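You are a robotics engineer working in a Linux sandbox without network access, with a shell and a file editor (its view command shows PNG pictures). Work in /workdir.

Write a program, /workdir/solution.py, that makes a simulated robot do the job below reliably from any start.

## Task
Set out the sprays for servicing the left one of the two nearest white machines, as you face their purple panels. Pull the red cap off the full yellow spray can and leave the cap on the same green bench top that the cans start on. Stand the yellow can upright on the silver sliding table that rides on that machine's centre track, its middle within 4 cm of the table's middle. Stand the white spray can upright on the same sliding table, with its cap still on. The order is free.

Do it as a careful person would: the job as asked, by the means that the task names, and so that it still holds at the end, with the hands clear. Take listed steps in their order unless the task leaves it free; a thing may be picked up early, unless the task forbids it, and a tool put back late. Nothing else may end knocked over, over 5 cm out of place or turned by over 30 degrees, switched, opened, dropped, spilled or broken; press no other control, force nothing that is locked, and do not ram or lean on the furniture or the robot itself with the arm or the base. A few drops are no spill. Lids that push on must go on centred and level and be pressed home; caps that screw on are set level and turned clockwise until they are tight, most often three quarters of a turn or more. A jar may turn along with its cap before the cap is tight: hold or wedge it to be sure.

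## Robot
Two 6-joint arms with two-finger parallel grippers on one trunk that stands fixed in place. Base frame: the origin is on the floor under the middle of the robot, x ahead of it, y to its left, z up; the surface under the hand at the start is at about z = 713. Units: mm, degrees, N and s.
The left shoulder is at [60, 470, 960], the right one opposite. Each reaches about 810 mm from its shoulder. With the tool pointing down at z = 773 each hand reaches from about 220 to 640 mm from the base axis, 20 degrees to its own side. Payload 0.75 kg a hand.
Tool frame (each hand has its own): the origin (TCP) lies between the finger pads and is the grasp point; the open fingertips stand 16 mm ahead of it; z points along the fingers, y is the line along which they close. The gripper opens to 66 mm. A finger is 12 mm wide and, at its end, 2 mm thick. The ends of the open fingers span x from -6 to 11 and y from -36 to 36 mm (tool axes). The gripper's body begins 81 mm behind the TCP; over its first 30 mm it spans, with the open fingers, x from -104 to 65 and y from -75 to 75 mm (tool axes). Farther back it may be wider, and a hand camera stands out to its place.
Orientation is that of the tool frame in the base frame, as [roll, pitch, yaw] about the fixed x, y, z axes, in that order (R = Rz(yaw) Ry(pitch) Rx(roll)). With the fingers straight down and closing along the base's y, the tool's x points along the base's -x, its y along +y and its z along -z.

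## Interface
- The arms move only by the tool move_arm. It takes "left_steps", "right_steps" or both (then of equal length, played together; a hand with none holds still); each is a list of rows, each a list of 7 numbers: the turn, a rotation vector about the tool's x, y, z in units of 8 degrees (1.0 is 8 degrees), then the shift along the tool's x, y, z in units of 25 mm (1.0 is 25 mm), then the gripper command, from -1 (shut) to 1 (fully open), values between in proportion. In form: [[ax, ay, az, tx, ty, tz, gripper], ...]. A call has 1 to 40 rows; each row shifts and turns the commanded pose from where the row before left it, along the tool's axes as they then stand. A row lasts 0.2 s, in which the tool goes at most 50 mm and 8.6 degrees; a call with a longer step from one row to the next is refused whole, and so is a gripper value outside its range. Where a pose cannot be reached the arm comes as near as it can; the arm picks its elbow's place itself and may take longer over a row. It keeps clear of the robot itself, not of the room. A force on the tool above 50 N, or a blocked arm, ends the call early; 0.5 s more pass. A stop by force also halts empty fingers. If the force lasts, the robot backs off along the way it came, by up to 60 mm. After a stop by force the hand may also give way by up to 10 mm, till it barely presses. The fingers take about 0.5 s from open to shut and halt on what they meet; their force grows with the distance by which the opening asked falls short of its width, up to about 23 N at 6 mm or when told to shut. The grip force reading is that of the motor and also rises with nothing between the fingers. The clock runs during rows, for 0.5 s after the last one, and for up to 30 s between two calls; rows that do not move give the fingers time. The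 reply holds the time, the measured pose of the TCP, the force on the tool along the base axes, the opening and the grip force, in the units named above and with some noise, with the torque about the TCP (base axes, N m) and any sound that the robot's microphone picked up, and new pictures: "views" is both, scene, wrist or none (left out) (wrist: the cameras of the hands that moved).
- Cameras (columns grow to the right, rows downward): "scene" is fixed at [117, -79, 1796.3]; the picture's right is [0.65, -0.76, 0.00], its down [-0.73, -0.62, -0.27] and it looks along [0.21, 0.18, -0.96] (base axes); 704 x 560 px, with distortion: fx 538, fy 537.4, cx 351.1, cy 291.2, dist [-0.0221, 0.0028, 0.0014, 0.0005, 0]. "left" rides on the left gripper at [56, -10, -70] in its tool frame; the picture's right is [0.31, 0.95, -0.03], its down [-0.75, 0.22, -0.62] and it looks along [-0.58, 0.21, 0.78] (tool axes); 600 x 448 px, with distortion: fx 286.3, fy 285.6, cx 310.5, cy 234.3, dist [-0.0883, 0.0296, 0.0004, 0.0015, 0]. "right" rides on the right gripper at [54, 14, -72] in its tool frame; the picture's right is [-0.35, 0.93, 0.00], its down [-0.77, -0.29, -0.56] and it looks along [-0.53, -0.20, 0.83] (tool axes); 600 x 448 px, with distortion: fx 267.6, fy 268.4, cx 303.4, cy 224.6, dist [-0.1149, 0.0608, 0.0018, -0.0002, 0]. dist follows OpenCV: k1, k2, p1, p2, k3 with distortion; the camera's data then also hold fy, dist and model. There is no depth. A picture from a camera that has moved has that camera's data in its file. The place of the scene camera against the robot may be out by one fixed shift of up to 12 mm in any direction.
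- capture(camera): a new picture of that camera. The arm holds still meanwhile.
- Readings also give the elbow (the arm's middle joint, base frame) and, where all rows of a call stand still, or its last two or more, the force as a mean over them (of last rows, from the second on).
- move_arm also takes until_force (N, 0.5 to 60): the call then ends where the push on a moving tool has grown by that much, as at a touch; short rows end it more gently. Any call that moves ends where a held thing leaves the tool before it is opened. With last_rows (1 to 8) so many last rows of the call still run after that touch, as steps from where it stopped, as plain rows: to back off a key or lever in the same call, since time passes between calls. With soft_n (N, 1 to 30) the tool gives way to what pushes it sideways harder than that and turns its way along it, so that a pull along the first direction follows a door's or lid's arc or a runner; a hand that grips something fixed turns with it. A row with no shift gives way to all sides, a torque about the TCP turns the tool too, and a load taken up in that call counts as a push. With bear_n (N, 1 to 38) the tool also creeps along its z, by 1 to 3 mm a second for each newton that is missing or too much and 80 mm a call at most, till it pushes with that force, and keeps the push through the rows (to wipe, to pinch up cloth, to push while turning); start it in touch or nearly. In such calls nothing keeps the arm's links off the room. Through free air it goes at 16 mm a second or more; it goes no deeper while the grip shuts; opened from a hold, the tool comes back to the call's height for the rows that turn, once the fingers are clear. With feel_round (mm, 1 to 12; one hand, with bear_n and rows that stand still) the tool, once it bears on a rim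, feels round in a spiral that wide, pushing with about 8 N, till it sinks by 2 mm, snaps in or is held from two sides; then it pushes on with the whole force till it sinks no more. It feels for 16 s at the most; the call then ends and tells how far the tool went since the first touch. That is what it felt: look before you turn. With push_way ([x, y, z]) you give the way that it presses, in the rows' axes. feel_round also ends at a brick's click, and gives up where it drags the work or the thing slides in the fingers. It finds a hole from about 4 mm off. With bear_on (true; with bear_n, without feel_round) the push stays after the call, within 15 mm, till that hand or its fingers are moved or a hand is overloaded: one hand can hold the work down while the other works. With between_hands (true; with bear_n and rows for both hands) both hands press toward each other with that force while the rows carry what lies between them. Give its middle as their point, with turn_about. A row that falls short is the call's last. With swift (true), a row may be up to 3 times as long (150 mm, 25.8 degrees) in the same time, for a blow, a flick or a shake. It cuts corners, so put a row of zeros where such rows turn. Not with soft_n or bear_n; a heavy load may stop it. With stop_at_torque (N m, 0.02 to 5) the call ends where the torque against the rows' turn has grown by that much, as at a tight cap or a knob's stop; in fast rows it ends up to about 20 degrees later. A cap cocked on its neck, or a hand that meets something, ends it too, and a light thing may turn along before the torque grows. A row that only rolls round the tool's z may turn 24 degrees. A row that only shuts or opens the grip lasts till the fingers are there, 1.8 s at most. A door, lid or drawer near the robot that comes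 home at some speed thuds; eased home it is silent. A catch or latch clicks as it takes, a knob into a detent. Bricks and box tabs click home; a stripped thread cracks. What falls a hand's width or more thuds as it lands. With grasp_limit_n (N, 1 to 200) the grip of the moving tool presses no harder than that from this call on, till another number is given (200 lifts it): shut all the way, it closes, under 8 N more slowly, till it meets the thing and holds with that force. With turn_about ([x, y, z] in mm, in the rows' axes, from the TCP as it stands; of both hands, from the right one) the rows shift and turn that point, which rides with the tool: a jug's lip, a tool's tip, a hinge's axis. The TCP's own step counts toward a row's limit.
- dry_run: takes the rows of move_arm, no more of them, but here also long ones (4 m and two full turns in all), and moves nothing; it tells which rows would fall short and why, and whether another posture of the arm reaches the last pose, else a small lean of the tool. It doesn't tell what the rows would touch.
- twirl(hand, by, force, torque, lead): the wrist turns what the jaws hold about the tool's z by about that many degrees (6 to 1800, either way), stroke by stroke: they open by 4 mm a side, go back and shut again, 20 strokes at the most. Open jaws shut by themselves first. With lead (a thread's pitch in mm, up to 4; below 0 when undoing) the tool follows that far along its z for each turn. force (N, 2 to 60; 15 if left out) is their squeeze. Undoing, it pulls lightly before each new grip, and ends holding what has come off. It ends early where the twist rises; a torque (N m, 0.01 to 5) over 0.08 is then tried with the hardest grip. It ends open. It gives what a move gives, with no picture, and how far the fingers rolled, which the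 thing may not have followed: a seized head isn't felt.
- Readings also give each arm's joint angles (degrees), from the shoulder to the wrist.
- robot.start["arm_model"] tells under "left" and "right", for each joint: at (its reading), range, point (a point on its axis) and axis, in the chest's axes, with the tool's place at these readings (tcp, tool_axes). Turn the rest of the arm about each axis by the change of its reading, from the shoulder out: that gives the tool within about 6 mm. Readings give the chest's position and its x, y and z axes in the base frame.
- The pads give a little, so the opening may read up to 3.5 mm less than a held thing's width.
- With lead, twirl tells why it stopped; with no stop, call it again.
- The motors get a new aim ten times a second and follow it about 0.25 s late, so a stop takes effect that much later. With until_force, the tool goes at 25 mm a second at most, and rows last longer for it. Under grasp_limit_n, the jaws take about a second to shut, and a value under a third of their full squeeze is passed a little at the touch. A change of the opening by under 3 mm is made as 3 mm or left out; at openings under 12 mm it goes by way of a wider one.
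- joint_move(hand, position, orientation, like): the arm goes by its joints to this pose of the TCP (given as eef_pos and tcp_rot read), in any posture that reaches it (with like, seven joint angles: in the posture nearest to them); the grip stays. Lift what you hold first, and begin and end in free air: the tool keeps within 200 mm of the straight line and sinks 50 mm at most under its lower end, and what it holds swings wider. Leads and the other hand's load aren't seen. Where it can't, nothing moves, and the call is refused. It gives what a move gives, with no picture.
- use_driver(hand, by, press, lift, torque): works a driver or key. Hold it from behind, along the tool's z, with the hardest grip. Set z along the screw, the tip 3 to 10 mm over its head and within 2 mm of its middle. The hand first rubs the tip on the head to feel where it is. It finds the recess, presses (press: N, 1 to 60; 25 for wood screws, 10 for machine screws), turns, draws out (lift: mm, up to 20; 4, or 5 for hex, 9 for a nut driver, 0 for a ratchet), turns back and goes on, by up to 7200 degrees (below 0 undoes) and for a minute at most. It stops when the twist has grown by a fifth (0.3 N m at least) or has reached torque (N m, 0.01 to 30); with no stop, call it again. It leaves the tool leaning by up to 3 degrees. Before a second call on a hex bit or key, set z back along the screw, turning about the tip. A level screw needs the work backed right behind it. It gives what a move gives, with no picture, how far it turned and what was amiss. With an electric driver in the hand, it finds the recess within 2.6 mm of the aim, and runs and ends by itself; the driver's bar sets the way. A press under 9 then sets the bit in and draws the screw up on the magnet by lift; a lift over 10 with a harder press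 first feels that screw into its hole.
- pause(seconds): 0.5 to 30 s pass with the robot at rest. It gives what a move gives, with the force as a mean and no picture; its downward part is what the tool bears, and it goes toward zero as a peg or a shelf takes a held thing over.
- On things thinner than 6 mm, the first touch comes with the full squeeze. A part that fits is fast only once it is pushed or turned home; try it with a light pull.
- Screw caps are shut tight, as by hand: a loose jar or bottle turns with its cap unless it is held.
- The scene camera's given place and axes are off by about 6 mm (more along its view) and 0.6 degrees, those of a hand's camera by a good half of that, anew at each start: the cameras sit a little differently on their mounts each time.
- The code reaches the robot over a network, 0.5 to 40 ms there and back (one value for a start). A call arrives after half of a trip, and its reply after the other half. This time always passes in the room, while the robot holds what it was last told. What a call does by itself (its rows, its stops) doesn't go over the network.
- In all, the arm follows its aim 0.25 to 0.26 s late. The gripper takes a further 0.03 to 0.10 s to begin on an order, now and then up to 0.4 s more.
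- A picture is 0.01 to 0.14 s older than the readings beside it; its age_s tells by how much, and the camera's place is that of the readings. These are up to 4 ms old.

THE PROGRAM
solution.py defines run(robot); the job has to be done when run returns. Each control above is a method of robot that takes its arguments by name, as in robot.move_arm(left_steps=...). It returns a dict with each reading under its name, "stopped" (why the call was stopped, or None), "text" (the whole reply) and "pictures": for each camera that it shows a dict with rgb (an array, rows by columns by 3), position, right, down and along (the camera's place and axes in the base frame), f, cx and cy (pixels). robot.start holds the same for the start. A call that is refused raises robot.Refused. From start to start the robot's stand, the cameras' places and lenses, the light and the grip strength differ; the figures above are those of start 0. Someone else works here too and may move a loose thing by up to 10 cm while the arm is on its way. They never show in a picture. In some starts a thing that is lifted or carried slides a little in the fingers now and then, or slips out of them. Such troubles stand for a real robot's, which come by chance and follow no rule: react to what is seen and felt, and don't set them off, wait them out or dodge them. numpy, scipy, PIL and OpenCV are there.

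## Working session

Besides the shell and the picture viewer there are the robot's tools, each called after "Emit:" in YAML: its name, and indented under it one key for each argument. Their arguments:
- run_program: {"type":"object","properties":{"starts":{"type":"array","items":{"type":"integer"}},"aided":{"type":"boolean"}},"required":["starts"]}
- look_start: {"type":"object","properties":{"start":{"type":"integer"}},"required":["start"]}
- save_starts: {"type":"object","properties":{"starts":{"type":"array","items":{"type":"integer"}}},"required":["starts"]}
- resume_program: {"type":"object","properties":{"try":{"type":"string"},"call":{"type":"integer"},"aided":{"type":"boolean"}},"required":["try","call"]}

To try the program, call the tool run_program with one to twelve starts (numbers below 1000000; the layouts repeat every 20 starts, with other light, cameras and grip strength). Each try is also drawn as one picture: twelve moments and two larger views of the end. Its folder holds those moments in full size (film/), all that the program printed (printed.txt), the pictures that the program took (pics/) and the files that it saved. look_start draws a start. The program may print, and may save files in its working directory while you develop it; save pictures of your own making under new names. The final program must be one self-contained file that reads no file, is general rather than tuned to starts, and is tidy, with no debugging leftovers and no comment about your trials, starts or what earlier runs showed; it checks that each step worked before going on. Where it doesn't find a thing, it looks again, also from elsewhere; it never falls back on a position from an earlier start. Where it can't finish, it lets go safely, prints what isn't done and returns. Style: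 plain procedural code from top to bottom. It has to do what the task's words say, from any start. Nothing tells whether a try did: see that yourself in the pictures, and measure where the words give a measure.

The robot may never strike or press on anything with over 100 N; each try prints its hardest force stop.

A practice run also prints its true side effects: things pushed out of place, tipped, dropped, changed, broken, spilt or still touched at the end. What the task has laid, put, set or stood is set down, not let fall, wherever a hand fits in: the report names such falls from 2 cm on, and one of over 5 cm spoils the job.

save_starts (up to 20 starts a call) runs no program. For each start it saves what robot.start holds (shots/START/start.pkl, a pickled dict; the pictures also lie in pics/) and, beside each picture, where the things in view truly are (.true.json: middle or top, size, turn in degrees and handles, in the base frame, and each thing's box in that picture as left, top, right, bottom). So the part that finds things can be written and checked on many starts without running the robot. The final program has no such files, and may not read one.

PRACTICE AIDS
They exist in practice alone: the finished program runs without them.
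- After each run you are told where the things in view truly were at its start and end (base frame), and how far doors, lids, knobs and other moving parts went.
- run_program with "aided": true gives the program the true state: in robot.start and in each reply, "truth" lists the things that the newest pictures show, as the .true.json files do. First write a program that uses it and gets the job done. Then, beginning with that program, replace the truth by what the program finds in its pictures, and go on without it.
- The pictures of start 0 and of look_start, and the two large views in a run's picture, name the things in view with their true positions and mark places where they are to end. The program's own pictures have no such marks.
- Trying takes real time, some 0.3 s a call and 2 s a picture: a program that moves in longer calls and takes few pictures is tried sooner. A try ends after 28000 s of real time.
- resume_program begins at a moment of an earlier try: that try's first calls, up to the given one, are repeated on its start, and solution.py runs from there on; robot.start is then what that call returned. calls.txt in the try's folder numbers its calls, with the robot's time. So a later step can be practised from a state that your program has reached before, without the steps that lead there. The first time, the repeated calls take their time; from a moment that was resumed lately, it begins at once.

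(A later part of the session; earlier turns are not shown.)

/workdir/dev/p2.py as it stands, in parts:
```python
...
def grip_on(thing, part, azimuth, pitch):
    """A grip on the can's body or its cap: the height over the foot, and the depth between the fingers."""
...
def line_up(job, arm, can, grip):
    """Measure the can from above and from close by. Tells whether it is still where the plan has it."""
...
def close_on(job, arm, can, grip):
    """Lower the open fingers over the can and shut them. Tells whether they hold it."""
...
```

```bash
cd /workdir/dev && cat p2.py
```

```text
HOVER = 30
SEARCH_POSTURES = ((-30, -25, 65, 30, 110, 95), (-20, -42, 75, 10, 115, 85), (-50, -42, 88, 20, 115, 55),
                   (-30, -25, 50, 40, 110, 120), (-45, -42, 40, 40, 105, 165), (-45, -42, 100, 30, 95, 85))
LIFTING_LEVER = 365
def dev(*a): pass
def devlook(*a): pass


# ---------------------------------------------------------------- room to move

def arm_points(arm, q):
    """Points on the hand and under the forearm."""
    shoulder, offsets, _ = arm.errors
    forearm = carry_points(shoulder @ elbow_frame(q + offsets), np.outer((0, 80, 160, 220, 270), (0, 0, 1)))
    return np.vstack([carry_points(tool_at(arm, q), HAND_POINTS), forearm - (0, 0, 35)])


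def room_clearance(job, points):
    """About how far the points keep from the bench, the machine and the robot's stand."""
    unit = points / job.scale
    x, y, z = unit.T
    body = np.max([BODY_FRONT - x, abs(y) - BODY_HALF, z - BODY_TOP, (unit - PANEL_FOOT) @ PANEL_OUT - 8], 0)
    table = np.max([abs(x - job.table[0] / job.scale) - TABLE_HALF[0], abs(y) - TABLE_HALF[1], z - TABLE_TOP], 0)
    button = np.linalg.norm(unit - STOP_BUTTON, axis=1) - 40
    own = carry_points(frame(job.calibration[2:5], (0, 0, job.calibration[5])), points)
    stand = np.maximum(own[:, 0] - STAND_FRONT, own[:, 2] - STAND_TOP)
    return min(job.scale * np.min([z, body, table, button, GANTRY_FRONT - x]), stand.min())


def thing_clearance(thing, points):
    aside = np.linalg.norm(points[:, :2] - thing.shape[:2], axis=1) - thing.shape[2]
    return np.maximum(aside, points[:, 2] - thing.foot - thing.shape[3]).min()


def joint_slack(q):
    return min(((q - JOINT_LOW) / (1, 1, 2.5, 1, 1, 1)).min(), (JOINT_HIGH - q).min())


def clearance(job, arm, q, things):
    points = arm_points(arm, q)
    return min([room_clearance(job, points)] + [thing_clearance(thing, points) for thing in things])


def slack(job, arm, poses, things):
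    """The least margin along these poses: to the joints' ends in degrees, to the room in units of 2 mm."""
    least, before = np.inf, None
    for pose in poses:
        q = joints_for(arm, pose)
        least = min(least, joint_slack(q))
        if least < 0 or (before is not None and abs(q - before).max() > 120):
            return min(least, -1)
        least, before = min(least, clearance(job, arm, q, things) / 2), q
    return least


def standing(job, but=None):
    return [thing for thing in (job.white, job.yellow, job.cap)
            if thing.found and thing is not but and thing is not job.left.load and thing is not job.right.load]


# ---------------------------------------------------------------- moving

def send(job, arm, rows):
    """Play rows (shift, turn) and keep track of the pose that the arm has been told."""
    for first in range(0, len(rows), 40):
        part = rows[first:first + 40]
        steps = [[*(row[3:] / 8).tolist(), *(row[:3] / 25).tolist(), arm.grip] for row in part]
        job.reading = job.robot.move_arm(**{arm.name + "_steps": steps})
        for row in part:
            arm.aim = arm.aim @ frame(row[:3], row[3:])
        if job.reading["stopped"]:
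            arm.aim = read_pose(arm, job.reading)
            if np.any(part):
                raise Trouble(f"the {arm.name} arm was stopped: {job.reading['stopped']}")


def levers(q):
    """The levers, about each joint, of the arm's own weight and of its load."""
    tool = forward(q)
    elbow, tcp, along = np.array([elbow_frame(q)[:2, 3], tool[:2, 3], tool[:2, 2]]) @ heading(q[0])
    wrist = tcp - HAND_LENGTH * along
    own = 0.35 * elbow + 0.45 * wrist + 0.2 * tcp, 0.36 * (wrist - elbow) + 0.16 * (tcp - elbow)
    return np.r_[0, own, 0, 0, 0], np.r_[0, tcp, tcp - elbow, 0, 0, 0]


def lead(arm, q, way):
    """How far the command must lie beyond q for the joints to get there against their sag and friction."""
    own, load = levers(q)
    sag = arm.sag - 0.0033 * own - 0.0016 * arm.weight * load
    return sag + way * arm.friction * (JOINT_FRICTION + abs(0.0024 * own + 0.0004 * arm.weight * load))


def aim_at(job, arm, postures, pace):
    """Tell the arm these joint angles in turn, at no more than pace mm a row."""
    rows, aim = [], arm.aim
    for q in postures:
        goal = forward(q)
        step = step_between(aim, goal)
        count = int(max(np.linalg.norm(step[:3]) / pace, np.linalg.norm(step[3:]) / 8)) + 1
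        for left in range(count, 0, -1):
            rows.append(step_between(aim, goal) / left)
            aim = aim @ frame(rows[-1][:3], rows[-1][3:])
    send(job, arm, rows)


def play(job, arm, postures, pace=30):
    """Go through these joint angles. Gives the way in which each joint last went."""
    ways = np.clip(np.diff([read_joints(arm, job.reading), *postures], axis=0) / 0.25, -1, 1)
    aim_at(job, arm, [q + lead(arm, q, way) for q, way in zip(postures, ways)], pace)
    return ways[-1]


def set_grip(job, arm, grip):
    """Open (1) or shut (-1) the fingers. Gives the gap."""
    arm.grip = grip
    send(job, arm, [np.zeros(6)] * 4)
    return job.reading[arm.name + "_finger_gap"]


def joint_line(start, end):
    span = np.linalg.norm(forward(start)[:3, 3] - forward(end)[:3, 3])
    return list(np.linspace(start, end, 2 + int(max(abs(end - start).max() / 6, span / 22)))[1:])


def travel(job, arm, goal):
    """Go to these joint angles through free air, by way of raised postures where that is needed."""
    start, things = read_joints(arm, job.reading), standing(job)
    other = job.right if arm is job.left else job.left
    other_points = arm_points(other, read_joints(other, job.reading))

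    def room(q):
        apart = np.linalg.norm(arm_points(arm, q)[:, None] - other_points, axis=2).min()
        return min(clearance(job, arm, q, things), apart - 20)

    needed = min(30, room(start) - 3, room(goal) - 3)
    for lift in ((0, 0), (0, 8), (8, 0), (8, 8), (8, 20), (20, 8), (20, 20), (35, 35)):
        corners = [start, start - (0, lift[0], 0, 0, 0, 0), goal - (0, lift[1], 0, 0, 0, 0), goal]
        path = [q for a, b in zip(corners, corners[1:]) for q in joint_line(a, b)]
        if min(room(q) for q in path) >= needed:
            play(job, arm, path)
            return
    raise Trouble(f"the {arm.name} arm has no free way")


def nudge(job, arm, goal, learn=0.25):
    """One short move, from which the sag and friction are learnt. Gives what is still missing (x, y, z)."""
    wanted = joints_for(arm, goal)
    way = play(job, arm, [wanted], pace=15)
    miss = learn * np.clip(wanted - read_joints(arm, job.reading), -0.6, 0.6)
    arm.sag = np.clip(arm.sag + miss, -0.7, 0.7)
    arm.friction = np.clip(arm.friction + miss * way, 0.7, 1.4)
    return goal[:3, 3] - tool_now(job, arm)[:3, 3]


def settle(job, arm, goal, across=1.5, tries=6):
    """Nudge until the tool is within across mm of the goal along its closing line, and near it otherwise."""
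    for _ in range(tries):
        miss = nudge(job, arm, goal)
        if abs(miss @ goal[:3, 1]) < across and np.linalg.norm(miss) < 2 + across:
            break


def lower(job, arm, goal, height, step):
    """Come down on the goal from height above it. Gives the height left where the hand is held up, else None."""
    for left in np.linspace(height, 0, 1 + int(np.ceil(height / step)))[1:]:
        behind = -nudge(job, arm, raised(goal, left))[2]
        if behind > 6:
            return left + behind
    return None


# ---------------------------------------------------------------- looking round

def pick_viewpoint(job, arm, targets, used, distance):
    """Joint angles, high over the bench and unlike those used, from which the camera sees the targets."""
    free, middle, side = unhidden(arm, 66), targets.mean(0), np.sign(arm.shoulder[1])
    other = job.right if arm is job.left else job.left
    other_points = arm_points(other, read_joints(other, job.reading))
    now, best, best_score = read_joints(arm, job.reading), None, -np.inf
    for q in job.random.uniform([15, -45, 45, -30, 20, -165], [85, 40, 160, 140, 115, 60], (1500, 6)):
        q = q * (-side, 1, 1, -side, 1, -side)
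        camera = tool_at(arm, q) @ arm.errors[2]
        sight = camera[:3, 3] - middle
        score = (5 * sample(free, project(arm.lens, camera, targets)).mean()
                 + min([np.linalg.norm((q - u) * (2, 2, 2, 1, 1, 0.5)) for u in used] + [120]) / 100
                 - abs(q - now).max() / 300 - abs(np.linalg.norm(sight) - distance) / 200
                 - 3 * max(0, 0.65 - sight[2] / np.linalg.norm(sight)))
        if score > best_score:
            points = arm_points(arm, q)
            if (points[:-5, 2].min() > 330 * job.scale and clearance(job, arm, q, standing(job)) > 60
                    and np.linalg.norm(points[:, None] - other_points, axis=2).min() > 100):
                best, best_score = q, score
    if best is None:
        raise Trouble(f"the {arm.name} hand has nowhere to look from")
    used.append(best)
    return best


def find_machine(job):
    """Look down from high up, from one place after another, until the machine is recognised."""
    for arm in (job.right, job.left):
        arm.aim = forward(np.r_[read_joints(arm, job.reading)[0], PARKED[1:]])
        job.reading = job.robot.joint_move(
            hand=arm.name, position=(arm.shoulder + arm.aim[:3, 3]).tolist(),
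            orientation=Rotation.from_matrix(arm.aim[:3, :3]).as_euler("xyz", degrees=True).tolist())
    play(job, job.right, joint_line(read_joints(job.right, job.reading), PARKED))
    for q in SEARCH_POSTURES:
        play(job, job.left, joint_line(read_joints(job.left, job.reading), np.array(q, float)))
        if look(job, job.left).matched:
            return
    raise Trouble("the machine was not found")


def calibrate_arm(job, arm, wanted):
    used, matched = [read_joints(arm, job.reading)], 0
    for _ in range(wanted + 5):
        travel(job, arm, pick_viewpoint(job, arm, machine_points(job, job.calibration), used, 380))
        matched += look(job, arm).matched
        if matched >= wanted and any(seen[0] is arm for seen in job.finger_sightings):
            return
    if matched < 3:
        raise Trouble(f"the {arm.name} camera does not recognise the machine")


def around(thing, reach):
    return thing.shape[0] - reach, thing.shape[0] + reach, thing.shape[1] - reach, thing.shape[1] + reach


def seek(job, arm, thing, area, tries=5):
    """Look for the thing from one place after another. Tells whether it was found."""
    used = []
    targets = np.array([(x, y, thing.foot + z) for x in np.linspace(*area[:2], 4)
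                        for y in np.linspace(*area[2:], 8) for z in (0, thing.shape[3])])
    for _ in range(tries):
        travel(job, arm, pick_viewpoint(job, arm, targets, used, 380))
        look(job, arm)
        if detect(job, job.views[-1 if thing.measured else -3:], thing, area):
            return True
    return False


def bench_front(job):
    return job.scale * np.array([BENCH_EDGE, BODY_FRONT, -420, 220])


# ---------------------------------------------------------------- planning the grips

def grip_on(thing, part, azimuth, pitch):
    """A grip on the can's body or its cap: the height over the foot, and the depth between the fingers."""
    _, _, radius, height = thing.shape
    shoulder = KINDS[thing.name].shoulder * height
    if part == "cap":
        level = height - 3
        tilt = np.radians(pitch)
        depth = min(38, (level - shoulder - 6 - 5 * np.cos(tilt)) / np.sin(tilt) - 16)
    else:
        level = shoulder - (24 if thing.name == "white can" else 46)
        depth = np.clip((2 * radius + 11 - GAP_AT_TCP) / GAP_SLOPE, 15, 27)
    return SimpleNamespace(level=level, depth=depth, azimuth=azimuth, pitch=pitch, part=part)


def grip_pose(grip, xy, foot, azimuth=None):
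    return hand_pose(xy, foot + grip.level, grip.azimuth if azimuth is None else azimuth, grip.pitch, grip.depth)


def finger_drop(depth, pitch):
    """How far the fingers hang below the gripped point, over the can."""
    return max(19, (depth + 16) * np.sin(np.radians(pitch)) + 6)


def approach_poses(thing, grip):
    """The tool's poses for the look from above, for the close look, and just over the thing."""
    xy, top = thing.shape[:2], thing.foot + thing.shape[3]
    over = top + finger_drop(grip.depth, grip.pitch) + 8
    close = over + 5 if grip.pitch > 30 else top + 10
    return (hand_pose(xy - 100 * heading(grip.azimuth), top + 70, grip.azimuth, 68, 0),
            hand_pose(xy - 70 * heading(grip.azimuth), close, grip.azimuth, grip.pitch, 0),
            hand_pose(xy, over, grip.azimuth, grip.pitch, grip.depth))


def grip_options(job, arm, thing, part, pitches, others):
    """For each pitch, the best grip and its slack."""
    options = []
    for pitch in pitches:
        grips = [grip_on(thing, part, -np.sign(arm.shoulder[1]) * turn, pitch) for turn in range(10, 125, 5)]
        slacks = [slack(job, arm, [*approach_poses(thing, grip)[1:], grip_pose(grip, thing.shape[:2], thing.foot)],
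                        others) for grip in grips]
        best = np.argmax(np.minimum(slacks, 15) - [abs(abs(grip.azimuth) - 88) / 100 for grip in grips])
        grips[best].lift_at = lifting_place(job, arm, thing, grips[best], others) if part == "body" else thing.shape[:2]
        options.append((slacks[best], grips[best]))
    return options


def lifting_place(job, arm, thing, grip, others):
    """The shoulder is too weak to lift a can far out: the place, back along the hand, at which it can."""
    place = thing.shape[:2]
    for _ in range(12):
        nearer = place + (0, 20 * np.sign(arm.shoulder[1]))
        if (levers(joints_for(arm, grip_pose(grip, place, thing.foot)))[0][1] < LIFTING_LEVER
                or slack(job, arm, [grip_pose(grip, nearer, thing.foot)], others) < 5):
            break
        place = nearer
    return place


def straight(grip, start, end):
    """The grip's poses from one (x, y, foot, azimuth) to another, without the first."""
    count = 3 + int(np.linalg.norm(np.subtract(end, start)) / 25)
    return [grip_pose(grip, (x, y), foot, azimuth) for x, y, foot, azimuth in np.linspace(start, end, count)[1:]]


def carry_poses(thing, grip, drop):
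    """From over the lifting place to near the drop, high enough to clear the table."""
    level = max(thing.foot, drop.foot) + HOVER + 8
    return straight(grip, (*grip.lift_at, level, grip.azimuth), (*drop.xy, level, drop.azimuth))[:-1]


def exit_poses(thing, grip, drop, count):
    """Up along the released thing until the fingers are over its widest part."""
    kind = KINDS[thing.name]
    top = thing.shape[3] * (kind.shoulder if kind.colour == 'warm' else 1) + finger_drop(grip.depth, drop.exit_pitch) + 6
    return [hand_pose(drop.xy, drop.foot + level, drop.azimuth, pitch, grip.depth) for level, pitch in
            zip(np.linspace(grip.level, top, count), np.linspace(grip.pitch, drop.exit_pitch, count))]


def best_drop(job, arm, thing, grip, xy, others):
    """The best way to stand the can at xy on the table with this grip, and its slack."""
    radial = np.degrees(np.arctan2(*(xy - arm.errors[0][:2, 3])[::-1]))
    options = []
    for azimuth in radial + np.arange(-30, 21, 5):
        for exit_pitch in {grip.pitch, min(grip.pitch, 5), 0}:
            drop = SimpleNamespace(xy=xy, foot=job.table[2], azimuth=azimuth, exit_pitch=exit_pitch)
            margin = min(slack(job, arm, exit_poses(thing, grip, drop, 3), others), 15)
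            options.append((margin - (grip.pitch - exit_pitch) / 10, drop))
    best = (-np.inf, None)
    for margin, drop in sorted(options, key=lambda option: -option[0]):
        if margin <= best[0]:
            break
        margin = min(margin, slack(job, arm, carry_poses(thing, grip, drop), others))
        best = max(best, (margin, drop), key=lambda option: option[0])
    return best


def yellow_spots(job):
    """The table's middle, and places a little nearer to the left shoulder, each with its cost."""
    nearer = job.left.errors[0][:2, 3] - job.table[:2]
    return [(job.table[:2] + off * nearer / np.linalg.norm(nearer), off / 8) for off in (0, 10, 20)]


def white_spots(job):
    """Places near the table's ends; each costs as much as a can there would hinder the yellow one."""
    room = TABLE_HALF * job.scale - job.white.shape[2] - 15
    grips = grip_options(job, job.left, job.yellow, "body", (8, 18), [])
    spots = []
    for share in [(x, 1) for x in np.linspace(-0.5, 1, 7)] + [(-1, -0.8), (-1, -1), (-0.5, -1), (0, -1)]:
        xy = job.table[:2] + room * share
        there = SimpleNamespace(shape=np.r_[xy, job.white.shape[2:]], foot=job.table[2])
        margin = max(min(margin, best_drop(job, job.left, job.yellow, grip, yellow_spots(job)[1][0], [there])[0])
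                     for margin, grip in grips)
        spots.append((xy, -2 * margin))
    return spots


def plan_can(job, can, spots):
    """The grip and the drop that leave the most slack for taking the can to one of the spots."""
    others, options = standing(job, but=can), []
    for pick_margin, grip in grip_options(job, job.left, can, "body", (8, 13, 18, 23), others):
        for xy, cost in spots if pick_margin > 0 else ():
            margin, drop = best_drop(job, job.left, can, grip, xy, others)
            if margin > 0:
                options.append((min(pick_margin, margin) + margin / 10 - cost - abs(grip.pitch - 15) / 10, grip, drop))
    if not options:
        raise Trouble(f"the left hand cannot take the {can.name} to the table")
    return max(options, key=lambda option: option[0])[1:]


def plan_cap(job):
    """The grip on the red cap, and a place for it on the bench to the right of the can."""
    can, options = job.yellow, []
    shoulder = KINDS[can.name].shoulder * can.shape[3]
    for pick_margin, grip in grip_options(job, job.right, can, "cap", (38, 44, 50), standing(job, but=can)):
        for aside in (130, 170, 210):
            xy = np.array([job.scale * (BENCH_EDGE + BODY_FRONT) / 2, can.shape[1] - aside])
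            for azimuth in range(60, 125, 5):
                poses = [grip_pose(grip, xy, level - shoulder, azimuth) for level in (shoulder + 45, shoulder / 2, 0)]
                margin = min(pick_margin, min(joint_slack(joints_for(job.right, pose)) for pose in poses),
                             room_clearance(job, carry_points(poses[-1], HAND_POINTS[HAND_POINTS[:, 2] < 0])) / 2)
                if margin > 0:
                    cost = abs(azimuth - grip.azimuth) / 50 + aside / 100 + grip.pitch / 5
                    drop = SimpleNamespace(xy=xy, foot=0.0, azimuth=azimuth, exit_pitch=grip.pitch)
                    options.append((min(margin, 8) - cost, grip, drop))
    if not options:
        raise Trouble("the right hand cannot take the red cap to the bench")
    return max(options, key=lambda option: option[0])[1:]


# ---------------------------------------------------------------- handling

def reachable_look(arm, thing, grip):
    """Joint angles for the look from above, with the hand as steep as the arm allows."""
    pose = approach_poses(thing, grip)[0]
    for flatter in range(0, 45, 5):
        q = joints_for(arm, pose @ frame(turn=(0, -flatter, 0)))
        if joint_slack(q) > 2:
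            return q
    raise Trouble(f"the {arm.name} hand cannot look down on the {thing.name}")


def line_up(job, arm, can, grip):
    """Measure the can from above and from close by. Tells whether it is still where the plan has it."""
    kind, planned = KINDS[can.name], can.shape
    lowest = kind.shoulder if grip.part == "cap" else 0
    travel(job, arm, reachable_look(arm, can, grip))
    above = look(job, arm)
    if grip.part == "body":
        if not detect(job, [above], can, around(can, 125)):
            can.found = False
            return False
        if np.linalg.norm(can.shape - planned) > 12:
            return False
    travel(job, arm, joints_for(arm, approach_poses(can, grip)[1]))
    close = look(job, arm)
    shape, _, supports = fit_can(job, [above, close], kind, can.shape, can.foot, np.array([10, 10, 0.3, 1]), lowest)
    if supports.min() < 0.3:
        return False
    can.shape = shape
    return True


def close_on(job, arm, can, grip):
    """Lower the open fingers over the can and shut them. Tells whether they hold it."""
    _, close, over = approach_poses(can, grip)
    goal = grip_pose(grip, can.shape[:2], can.foot)
    height = over[2, 3] - goal[2, 3]
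    spare = (GAP_AT_TCP + GAP_SLOPE * min(grip.depth, 27)) / 2 - can.shape[2]
    play(job, arm, [joints_for(arm, raised(close, over[2, 3] + 15 - close[2, 3])), joints_for(arm, raised(over, 15))], 15)
    for aside in (0, 0, 2.5, -2.5):
        shifted = goal @ frame((0, aside, 0))
        nudge(job, arm, raised(shifted, height + 7))
        settle(job, arm, raised(shifted, height), max(0.6, spare / 4), 10)
        if lower(job, arm, shifted, height, 6 if spare < 5 else 10) is None:
            settle(job, arm, shifted, max(1, spare / 4), 3)
            set_grip(job, arm, float(np.clip(1 - spare / 16, -1, 1)))
            arm.gap = set_grip(job, arm, -1)
            if arm.gap > 2 * can.shape[2] - 22:
                return True
            set_grip(job, arm, 1)
        rise(job, arm, raised(shifted, height + 7))
    play(job, arm, [joints_for(arm, raised(over, 30))], 15)
    return False


def rise(job, arm, goal, step=10):
    height = goal[2, 3] - tool_now(job, arm)[2, 3]
    for left in np.linspace(height, 0, 2 + int(abs(height) / step))[1:]:
        nudge(job, arm, raised(goal, -left))


def holds(job, arm):
    return job.reading[arm.name + "_finger_gap"] > arm.gap - 12


def take_can(job, can, spots):
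    """Grip the can's body with the left hand. Gives the grip and the drop planned for it."""
    arm = job.left
    for _ in range(6):
        if not can.found and not seek(job, arm, can, bench_front(job)):
            break
        grip, drop = plan_can(job, can, spots)
        if line_up(job, arm, can, grip):
            grip = grip_on(can, "body", grip.azimuth, grip.pitch)
            if close_on(job, arm, can, grip):
                arm.load = can
                return grip, drop
    raise Trouble(f"the {can.name} could not be " + ("gripped" if can.found else "found"))


def landing(arm, goal, height):
    """Joint angles about height over the goal, from which the shoulder only has to sink to get there."""
    q = joints_for(arm, goal)
    x, y, z = forward(q)[:3, 3]
    if z < 0:
        return joints_for(arm, raised(goal, height))
    return q - (0, np.degrees(height / np.hypot(x, y)), 0, 0, 0, 0)


def set_down(job, arm, grip, drop):
    """Lower the load until it stands, let go, and draw the hand up and back."""
    thing, goal = arm.load, grip_pose(grip, drop.xy, drop.foot, drop.azimuth)
    ahead, heights = inverse(arm.aim) - landing(arm, goal, HOVER), [np.inf, np.inf]
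    arm.weight = 0
    for height in np.arange(HOVER - 5, -80, -5):
        told = landing(arm, goal, height) + ahead
        aim_at(job, arm, [told], 6)
        if not holds(job, arm):
            raise Trouble(f"the {thing.name} slipped out of the fingers")
        q = read_joints(arm, job.reading)
        heights.append(tool_at(arm, q)[2, 3] - goal[2, 3])
        pressing = (told - q)[1]
        dev(heights[-1], pressing, job.reading[arm.name + "_wrist_force"])
        if heights[-3] - heights[-1] < 3 and pressing > (0.4 if heights[-1] < 4 else 1):
            break
    else:
        raise Trouble(f"nothing took the {thing.name}'s weight")
    play(job, arm, [q - (0, 0.05, 0, 0, 0, 0)], 15)
    set_grip(job, arm, float(np.clip(arm.gap / 33 - 0.9, -1, 1)))
    set_grip(job, arm, 1)
    drop.xy = drop.xy + (tool_now(job, arm) - goal)[:2, 3]
    arm.load, thing.shape, thing.foot = None, np.r_[drop.xy, thing.shape[2:]], drop.foot
    for pose in exit_poses(thing, grip, drop, 10)[1:]:
        nudge(job, arm, pose)
    if tool_now(job, arm)[2, 3] < pose[2, 3] - 5:
        nudge(job, arm, raised(pose, 5))
    back = frame((*(-(grip.depth + thing.shape[2] + 45) / 4 * heading(drop.azimuth)), 7))
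    play(job, arm, [joints_for(arm, np.linalg.matrix_power(back, k) @ pose) for k in range(1, 5)], 15)


def carry(job, arm, grip, drop, poses):
    """Take the load through these poses to just over the drop."""
    goal = grip_pose(grip, drop.xy, drop.foot, drop.azimuth)
    play(job, arm, [joints_for(arm, pose) for pose in poses] + [landing(arm, goal, HOVER)], 15)
    if not holds(job, arm):
        raise Trouble(f"the {arm.load.name} slipped out of the fingers")


def move_to_table(job, grip, drop):
    arm, can = job.left, job.left.load
    arm.weight = 1
    start, near = (*can.shape[:2], can.foot + 5, grip.azimuth), (*grip.lift_at, can.foot + 20, grip.azimuth)
    play(job, arm, [joints_for(arm, pose) for pose in straight(grip, start, near)], 12)
    devlook(job, arm)
    play(job, arm, [joints_for(arm, pose) for pose in
                    straight(grip, near, (*grip.lift_at, drop.foot + HOVER + 8, grip.azimuth))], 15)
    devlook(job, arm)
    carry(job, arm, grip, drop, carry_poses(can, grip, drop))
    set_down(job, arm, grip, drop)


def pull_cap(job, hold):
    """Pull the red cap off with the right hand while the left holds the can down, and put it on the bench."""
    arm, can, cap = job.right, job.yellow, job.cap
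    for _ in range(4):
        grip, drop = plan_cap(job)
        if not (line_up(job, arm, can, grip) and close_on(job, arm, can, grip)):
            continue
        shoulder = KINDS[can.name].shoulder * can.shape[3]
        start = grip_pose(grip, can.shape[:2], can.foot)
        nudge(job, job.left, raised(hold, -6), 0)
        clear = raised(start, can.shape[3] - shoulder + 15)
        play(job, arm, [joints_for(arm, clear)], 5)
        nudge(job, job.left, hold, 0)
        settle(job, arm, clear, 3, 3)
        if holds(job, arm):
            break
        set_grip(job, arm, 1)
    else:
        raise Trouble("the red cap did not come off")
    cap.shape = np.r_[can.shape[:2], CAP_TO_BODY * can.shape[2], can.shape[3] - shoulder]
    cap.foot, cap.found, cap.measured = can.shape[3] - 20, True, True
    can.name, arm.load = "open can", cap
    grip.level -= shoulder
    over = carry_poses(cap, grip, drop)
    down = [grip_pose(grip, drop.xy, level, drop.azimuth) for level in np.linspace(cap.foot, HOVER + 15, 10)]
    carry(job, arm, grip, drop, over + down)
    set_down(job, arm, grip, drop)


# ---------------------------------------------------------------- the job

def begin(robot):
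    job = SimpleNamespace(robot=robot, reading=robot.start, machine=machine_model(), machine_sightings=[],
                          finger_sightings=[], views=[], random=np.random.default_rng(0))
    for name in HANDS:
        shoulder = np.add(robot.start["chest position"], robot.start["arm_model"][name]["point"][1])
        arm = SimpleNamespace(name=name, shoulder=shoulder, lens=robot.start["pictures"][name], grip=1, gap=0,
                              load=None, weight=0, sag=np.zeros(6), friction=np.ones(6))
        arm.aim = read_pose(arm, robot.start)
        arm.mount = np.linalg.solve(arm.aim, picture_frame(arm, arm.lens))
        setattr(job, name, arm)
    job.prior = np.r_[1, 0, 600, 0, 750, np.zeros(len(SPREAD) - 5)]
    set_calibration(job, job.prior, np.diag(SPREAD ** 2))
    job.white, job.yellow, job.cap = (
        SimpleNamespace(name=name, shape=np.array([0, 0, 30.0, height]), foot=0.0, found=False, measured=False)
        for name, height in (("white can", 190), ("yellow can", 240), ("red cap", 45)))
    return job


def run(robot):
    job = begin(robot)
    find_machine(job)
    calibrate_arm(job, job.left, 5)
    for can in (job.white, job.yellow):
        can.shape = can.shape * job.scale
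    for can in (job.white, job.yellow):
        if not detect(job, job.views, can, bench_front(job)) and not seek(job, job.left, can, bench_front(job)):
            raise Trouble(f"the {can.name} was not found")
    move_to_table(job, *take_can(job, job.white, white_spots(job)))
    travel(job, job.left, PARKED)
    calibrate_arm(job, job.right, 5)
    travel(job, job.right, PARKED)
    grip, drop = take_can(job, job.yellow, yellow_spots(job))
    pull_cap(job, tool_now(job, job.left))
    travel(job, job.right, PARKED)
    move_to_table(job, grip, drop)
    travel(job, job.left, PARKED)
```

```bash
cd /workdir/dev && cat wrap.py mk.sh sm.py; ls; ls /workdir
```

```text
# ======== dev wrapper
import pickle, time, traceback, builtins, os
np.set_printoptions(precision=1, suppress=True, linewidth=220)
_LOG = []
_OUT = os.environ.get('DEVOUT', 'out.txt')
def _p(*a):
    with open(_OUT, 'a') as f: builtins.print(*a, file=f)
def print(*a):
    _p('PRINT', *a); builtins.print(*a)
class _Rec:
    def __init__(s, r): s.r = r; s.start = r.start; s.Refused = r.Refused; _LOG.append(('start', {}, r.start))
    def __getattr__(s, n):
        def f(**k):
            o = getattr(s.r, n)(**k); _LOG.append((n, k, o))
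            if o.get('stopped'): _p('STOP', len(_LOG) - 1, o['stopped'])
            for key in o:
                if 'sound' in key or 'heard' in key: _p('SOUND', len(_LOG) - 1, o[key])
            return o
        return f
def _short(o):
    if isinstance(o, SimpleNamespace):
        if hasattr(o, 'errors'): return o.name
        if hasattr(o, 'robot') or hasattr(o, 'colour'): return ''
        if hasattr(o, 'image'): return 'view'
        return '{' + ' '.join(f'{k}={_short(v)}' for k, v in vars(o).items()) + '}'
    if isinstance(o, np.ndarray): return str(o[:3, 3]) if o.shape == (4, 4) else (str(o) if o.size < 8 else '..')
    if isinstance(o, (tuple, list)): return '(' + ' '.join(_short(v) for v in o[:6]) + ')'
    return '%.2f' % o if isinstance(o, (float, np.floating)) else str(o)
def _trace(name, extra=None, args=True):
    if name not in globals(): return
    f = globals()[name]
    def g(*a, **k):
        t = time.process_time()
        try: o = f(*a, **k)
        except Trouble as e:
            _p(len(_LOG) - 1, name, 'TROUBLE', e); raise
        _p(len(_LOG) - 1, name, _short(a) if args else '', '->', _short(o), extra(o, *a) if extra else '', '[%.1fs]' % (time.process_time() - t)); return o
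    globals()[name] = g
def _st(o, job, arm, *a):
    r = job.reading; n = arm.name
    return f"q{read_joints(arm, r).round().astype(int)} F{r[n + '_wrist_force']} gap {r[n + '_finger_gap']}"
def _lk(o, job, arm):
    if not o.matched: return 'NOMATCH q%s' % o.joints.round()
    v, e = job.machine_sightings[-1]; m = edge_misses(arm.lens, camera_pose(v, job.calibration), machine_points(job, job.calibration), e)[e.found]
    c = job.calibration
    return f"n{e.found.sum()} rms {m.std():.2f} f{len(job.finger_sightings)} s {c[0]:.3f} {c[1:6]} {c[ARM_START[arm.name]:][:15]}"
_trace('look', _lk); _trace('nudge', _st, False); _trace('set_grip', _st); _trace('travel', _st)
for _n in ('fit_can', 'lower', 'plan_can', 'plan_cap', 'white_spots', 'line_up', 'close_on', 'take_can', 'set_down', 'pull_cap', 'seek', 'move_to_table'): _trace(_n, args=False)
_trace('detect', lambda o, job, v, t, *a: _short(t), False)
def dev(*a): _p(len(_LOG) - 1, 'dev', *map(_short, a))
_TRUE = {}
def _truth(job, arm, tag):
    if 'truth' not in job.robot.start: return
    for n, k, o in _LOG:
        for t in o.get('truth', []):
            if t['name'] == 'first finished robot table': _TRUE.setdefault('t', t)
            if t['name'] == 'lubricant can': _TRUE.setdefault('z', t['foot_top_z'][0])
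    o = job.robot.capture(camera=arm.name); _LOG[-1] = ('dev', *_LOG[-1][1:])
    t = _TRUE['t']; F = np.linalg.inv(frame((*t['centre'][:2], _TRUE['z']), (0, 0, np.degrees(np.arctan2(t['axis'][1], t['axis'][0])))))
    T = tool_now(job, arm); az = np.degrees(np.arctan2(T[1, 2], T[0, 2])); H = np.linalg.inv(frame(T[:3, 3], (0, 0, az)))
    for t in o['truth']:
        c = carry_points(F, np.array(t['centre'], float)); h = carry_points(H, c)
        if 'can' in t['name'] and np.linalg.norm(h[:2]) < 70: _p(len(_LOG) - 1, 'TRUE', tag, t['name'], c, 'fwd/left/up', h, 'tilt', t['tilt'], 'gap', job.reading[arm.name + '_finger_gap'])
def _hook(name, before):
    f = globals()[name]
    def g(job, arm, *a, **k):
        if before: _truth(job, arm, name)
        o = f(job, arm, *a, **k)
        if not before: _truth(job, arm, name)
        return o
    globals()[name] = g
_hook('set_down', True); _hook('devlook', True); _hook('close_on', False)
_run = run
def run(robot):
    try: _run(_Rec(robot))
    except Exception: _p(traceback.format_exc()); builtins.print(traceback.format_exc()[-300:])
    finally:
        if _OUT == 'out.txt': pickle.dump(_LOG, open('log.pkl', 'wb'))
#!/bin/bash
cd /workdir/dev; cat p1.py p2.py > main.py; cat main.py wrap.py > devsol.py
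if [ "$1" = final ]; then cp main.py ../solution.py; else cp devsol.py ../solution.py; fi
# compact summary of runs
import sys,glob,re
for d in sorted(glob.glob(f'/workdir/runs/{sys.argv[1]}_*'),key=lambda x:int(x.split('start')[1])):
    print('==',d.split('/')[-1])
    for l in open(d+'/out.txt'):
        if re.search(sys.argv[2] if len(sys.argv)>2 else 'STOP|SOUND|TROUBLE|PRINT|Error|-> False',l): print('  ',re.sub(r' +',' ',re.sub(r' \[\d+\.\ds\]','',l.rstrip()))[:170])
D.pkl
devsol.py
e1.py
e2.py
e3.py
e4.py
gen4.py
kin.py
lg.py
lib0.py
lib1.py
lib2.py
main.py
mk.sh
mont.py
ov.py
p1.py
p2.py
pl.py
rp.py
sm.py
t1.py
t10.py
t11.py
t12.py
t13.py
t14.py
t15.py
t16.py
t17.py
t18.py
t19.py
t2.py
t20.py
t3.py
t4.py
t5.py
t6.py
t7.py
t8.py
t9.py
tl.py
vis0.py
wrap.py
dev
pics
runs
shots
solution.py
start0
v
```

```bash
cd /workdir/dev && python - <<'E'
s=open('p2.py').read()
s=s.replace('''        if line_up(job, arm, can, grip):
            grip = grip_on(can, "body", grip.azimuth, grip.pitch)
            if close_on(job, arm, can, grip):
                arm.load = can
                return grip, drop
''','''        if line_up(job, arm, can, grip) and close_on(job, arm, can, grip):
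            arm.load = can
            return grip, drop
''')
open('p2.py','w').write(s)
E
./mk.sh
```

```text
(no output)
```

Emit:
run_program:
  starts: [3]
  aided: true

```text
start 3: the program ran to its end; ended at 278 s after 199 calls; force stops 0; side effects: none; picture: runs/013_start3/film.png
truly, at the start (base frame, mm): lubricant can middle [394.0, -96.0, 897.0], turned -73.0 degrees; first finished robot table middle [677.0, 119.0, 977.0], slid to 0.0 (shut 0.0, open 301.0); flux cleaner can middle [386.0, 80.0, 872.0], turned 166.0 degrees; can cap middle [386.0, 80.0, 951.0], turned 166.0 degrees; can cap middle [394.0, -96.0, 1002.0], turned -73.0 degrees; second finished robot emergency stop middle [523.0, -674.0, 925.0], slid to 0.0 (shut 0.0, open 8.0); first finished robot emergency stop middle [484.0, 320.0, 925.0], slid to 0.0 (shut 0.0, open 8.0); second finished robot start button middle [499.0, -676.0, 864.0], slid to -0.0 (shut 0.0, open 4.0); first finished robot start button middle [461.0, 319.0, 864.0], slid to -0.0 (shut 0.0, open 4.0)
truly, at the end (base frame, mm): lubricant can middle [659.0, 134.0, 1105.0], turned -5.0 degrees; first finished robot table middle [677.0, 119.0, 977.0], slid to 0.0 (shut 0.0, open 301.0); flux cleaner can middle [686.0, 254.0, 1079.0], turned -152.0 degrees; first finished robot emergency stop middle [484.0, 320.0, 925.0], slid to 0.0 (shut 0.0, open 8.0); first finished robot start button middle [461.0, 319.0, 864.0], slid to -0.0 (shut 0.0, open 4.0); second finished robot emergency stop middle [523.0, -674.0, 925.0], slid to 0.0 (shut 0.0, open 8.0); brown flux bottle middle [540.0, 485.0, 877.0], turned 17.0 degrees
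truly, parts that move: first finished robot table slides from 0 (shut) to 301 (open) mm: 0 at the start, 0 to 0 on the way, 0 at the end; second finished robot emergency stop slides from 0 (shut) to 8 (open) mm: 0 at the start, 0 to 0 on the way, 0 at the end; first finished robot emergency stop slides from 0 (shut) to 8 (open) mm: 0 at the start, 0 to 0 on the way, 0 at the end; second finished robot start button slides from 0 (shut) to 4 (open) mm: -0 at the start, -0 to -0 on the way, -0 at the end; first finished robot start button slides from 0 (shut) to 4 (open) mm: -0 at the start, -0 to -0 on the way, -0 at the end; first finished robot tool slide slides from 0 (shut) to 73 (open) mm: 0 at the start, 0 to 0 on the way, 0 at the end
```

```bash
cd /workdir/dev && python sm.py 013 'STOP|SOUND|TROUBLE|PRINT|Error|-> False|TRUE|dev|plan_' 
```

```text
== 013_start3
   15 plan_can -> ({level=125.11 depth=27.00 azimuth=-80.00 pitch=8 part=body lift_at=[-292.9 -22. ]} {xy=[ 15.5 131.7] foot=210.49 azimuth=-37.79 exit_pitch=0}) 
   44 TRUE close_on flux cleaner can [-292.8 -21.5 93. ] fwd/left/up [-28.3 -1.4 -30.3] tilt 0 gap 57.5
   44 TRUE close_on can cap [-292.8 -21.5 172. ] fwd/left/up [-28.3 -1.4 48.7] tilt 0 gap 57.5
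   46 TRUE devlook flux cleaner can [-292.9 -22.5 118. ] fwd/left/up [-28. -0.7 -30.5] tilt 1 gap 57.5
   46 TRUE devlook can cap [-294.9 -22.4 197. ] fwd/left/up [-28.5 -2.7 48.5] tilt 1 gap 57.5
   48 TRUE devlook flux cleaner can [-292.8 -21.5 351. ] fwd/left/up [-28.1 0.3 -31.2] tilt 2 gap 57.5
   48 TRUE devlook can cap [-295.8 -21.3 430. ] fwd/left/up [-28.8 -2.6 47.8] tilt 2 gap 57.5
   50 TRUE set_down flux cleaner can [ 9.1 135.7 338. ] fwd/left/up [-27.2 1. -32.6] tilt 3 gap 57.5
   50 TRUE set_down can cap [ 5.2 136.9 417. ] fwd/left/up [-31. -0.4 46.4] tilt 3 gap 57.5
   51 dev 28.84 -0.92 (-3.30 1.60 0.50)
   52 dev 24.65 -1.06 (1.60 0.90 2.60)
   53 dev 19.71 -0.88 (-3.40 0.60 1.00)
   54 dev 15.47 -0.92 (2.80 -1.10 2.70)
   55 dev 8.00 -0.93 (-5.90 0.70 -0.80)
   56 dev 4.66 -0.86 (-2.50 -1.00 1.30)
   57 dev -3.74 -1.07 (-9.50 2.20 -1.40)
   58 dev -3.65 -0.78 (-5.50 2.70 2.80)
   59 dev -3.76 -0.44 (-6.70 1.70 4.20)
   60 dev -3.84 -0.02 (-10.00 3.80 4.70)
   61 dev -3.99 0.34 (-13.40 3.40 6.80)
   62 dev -4.09 0.73 (-17.90 4.30 8.10)
   88 plan_can -> ({level=155.49 depth=27.00 azimuth=-90.00 pitch=13 part=body lift_at=[-294.8 -57.8]} {xy=[-16.9 10.9] foot=210.57 azimuth=-23.07 exit_pitch=0}) 
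   120 TRUE close_on lubricant can [-294.4 -197.7 119. ] fwd/left/up [-29. -0.9 -34.3] tilt 0 gap 57.6
   120 TRUE close_on can cap [-294.3 -196.7 223. ] fwd/left/up [-30. -0.9 69.7] tilt 0 gap 57.6
   120 plan_cap -> ({level=242.63 depth=31.28 azimuth=90.00 pitch=44 part=cap lift_at=[-294.2 -199.4]} {xy=[-294.2 -329.4] foot=0.00 azimuth=90 exit_pitch=44}) 
   140 TRUE close_on lubricant can [-294.4 -197.7 119. ] fwd/left/up [ -27.1 0.9 -104.9] tilt 0 gap 57.4
   140 TRUE close_on can cap [-294.3 -196.7 223. ] fwd/left/up [-26.1 0.9 -0.9] tilt 0 gap 57.4
   SOUND 142 pop
   146 TRUE set_down can cap [-296.3 -329.8 53. ] fwd/left/up [-26. 2.5 -1.6] tilt 0 gap 57.4
   147 dev 25.59 -0.01 (3.60 1.70 5.40)
   148 dev 20.48 -0.08 (4.20 1.20 5.60)
   149 dev 14.86 -0.14 (3.40 1.40 4.40)
   150 dev 10.06 -0.07 (2.80 1.10 5.00)
   151 dev 4.85 -0.06 (-0.30 0.10 5.60)
   152 dev 0.87 0.11 (-1.30 -1.10 7.90)
   153 dev 0.94 0.76 (-6.20 -4.60 16.40)
   154 dev 0.70 1.41 (-12.30 -6.20 21.50)
   170 TRUE devlook lubricant can [-296.8 -55.3 138. ] fwd/left/up [-29.8 -0.9 -34.5] tilt 0 gap 57.6
   172 TRUE devlook lubricant can [-295.8 -55.4 369. ] fwd/left/up [-29.3 -0.2 -34.2] tilt 1 gap 57.6
   174 TRUE set_down lubricant can [-25.9 19.6 358. ] fwd/left/up [-28.8 -0.1 -35.2] tilt 2 gap 57.6
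   175 dev 23.70 -1.12 (-11.40 8.50 -5.60)
   176 dev 20.04 -1.10 (3.40 -3.10 2.70)
   177 dev 12.52 -1.18 (-6.70 6.80 -2.70)
   178 dev 10.25 -0.99 (1.20 -2.10 3.10)
   179 dev 3.06 -1.12 (-9.60 8.00 -4.10)
   180 dev -2.04 -1.07 (-5.10 4.70 -2.80)
   181 dev -3.21 -0.86 (-10.60 7.10 -2.20)
   182 dev -3.04 -0.50 (-2.50 2.30 3.60)
   183 dev -3.08 -0.13 (1.60 -0.90 6.00)
   184 dev -3.34 0.22 (-8.10 5.40 4.00)
   185 dev -3.28 0.56 (-2.50 0.70 8.30)
```

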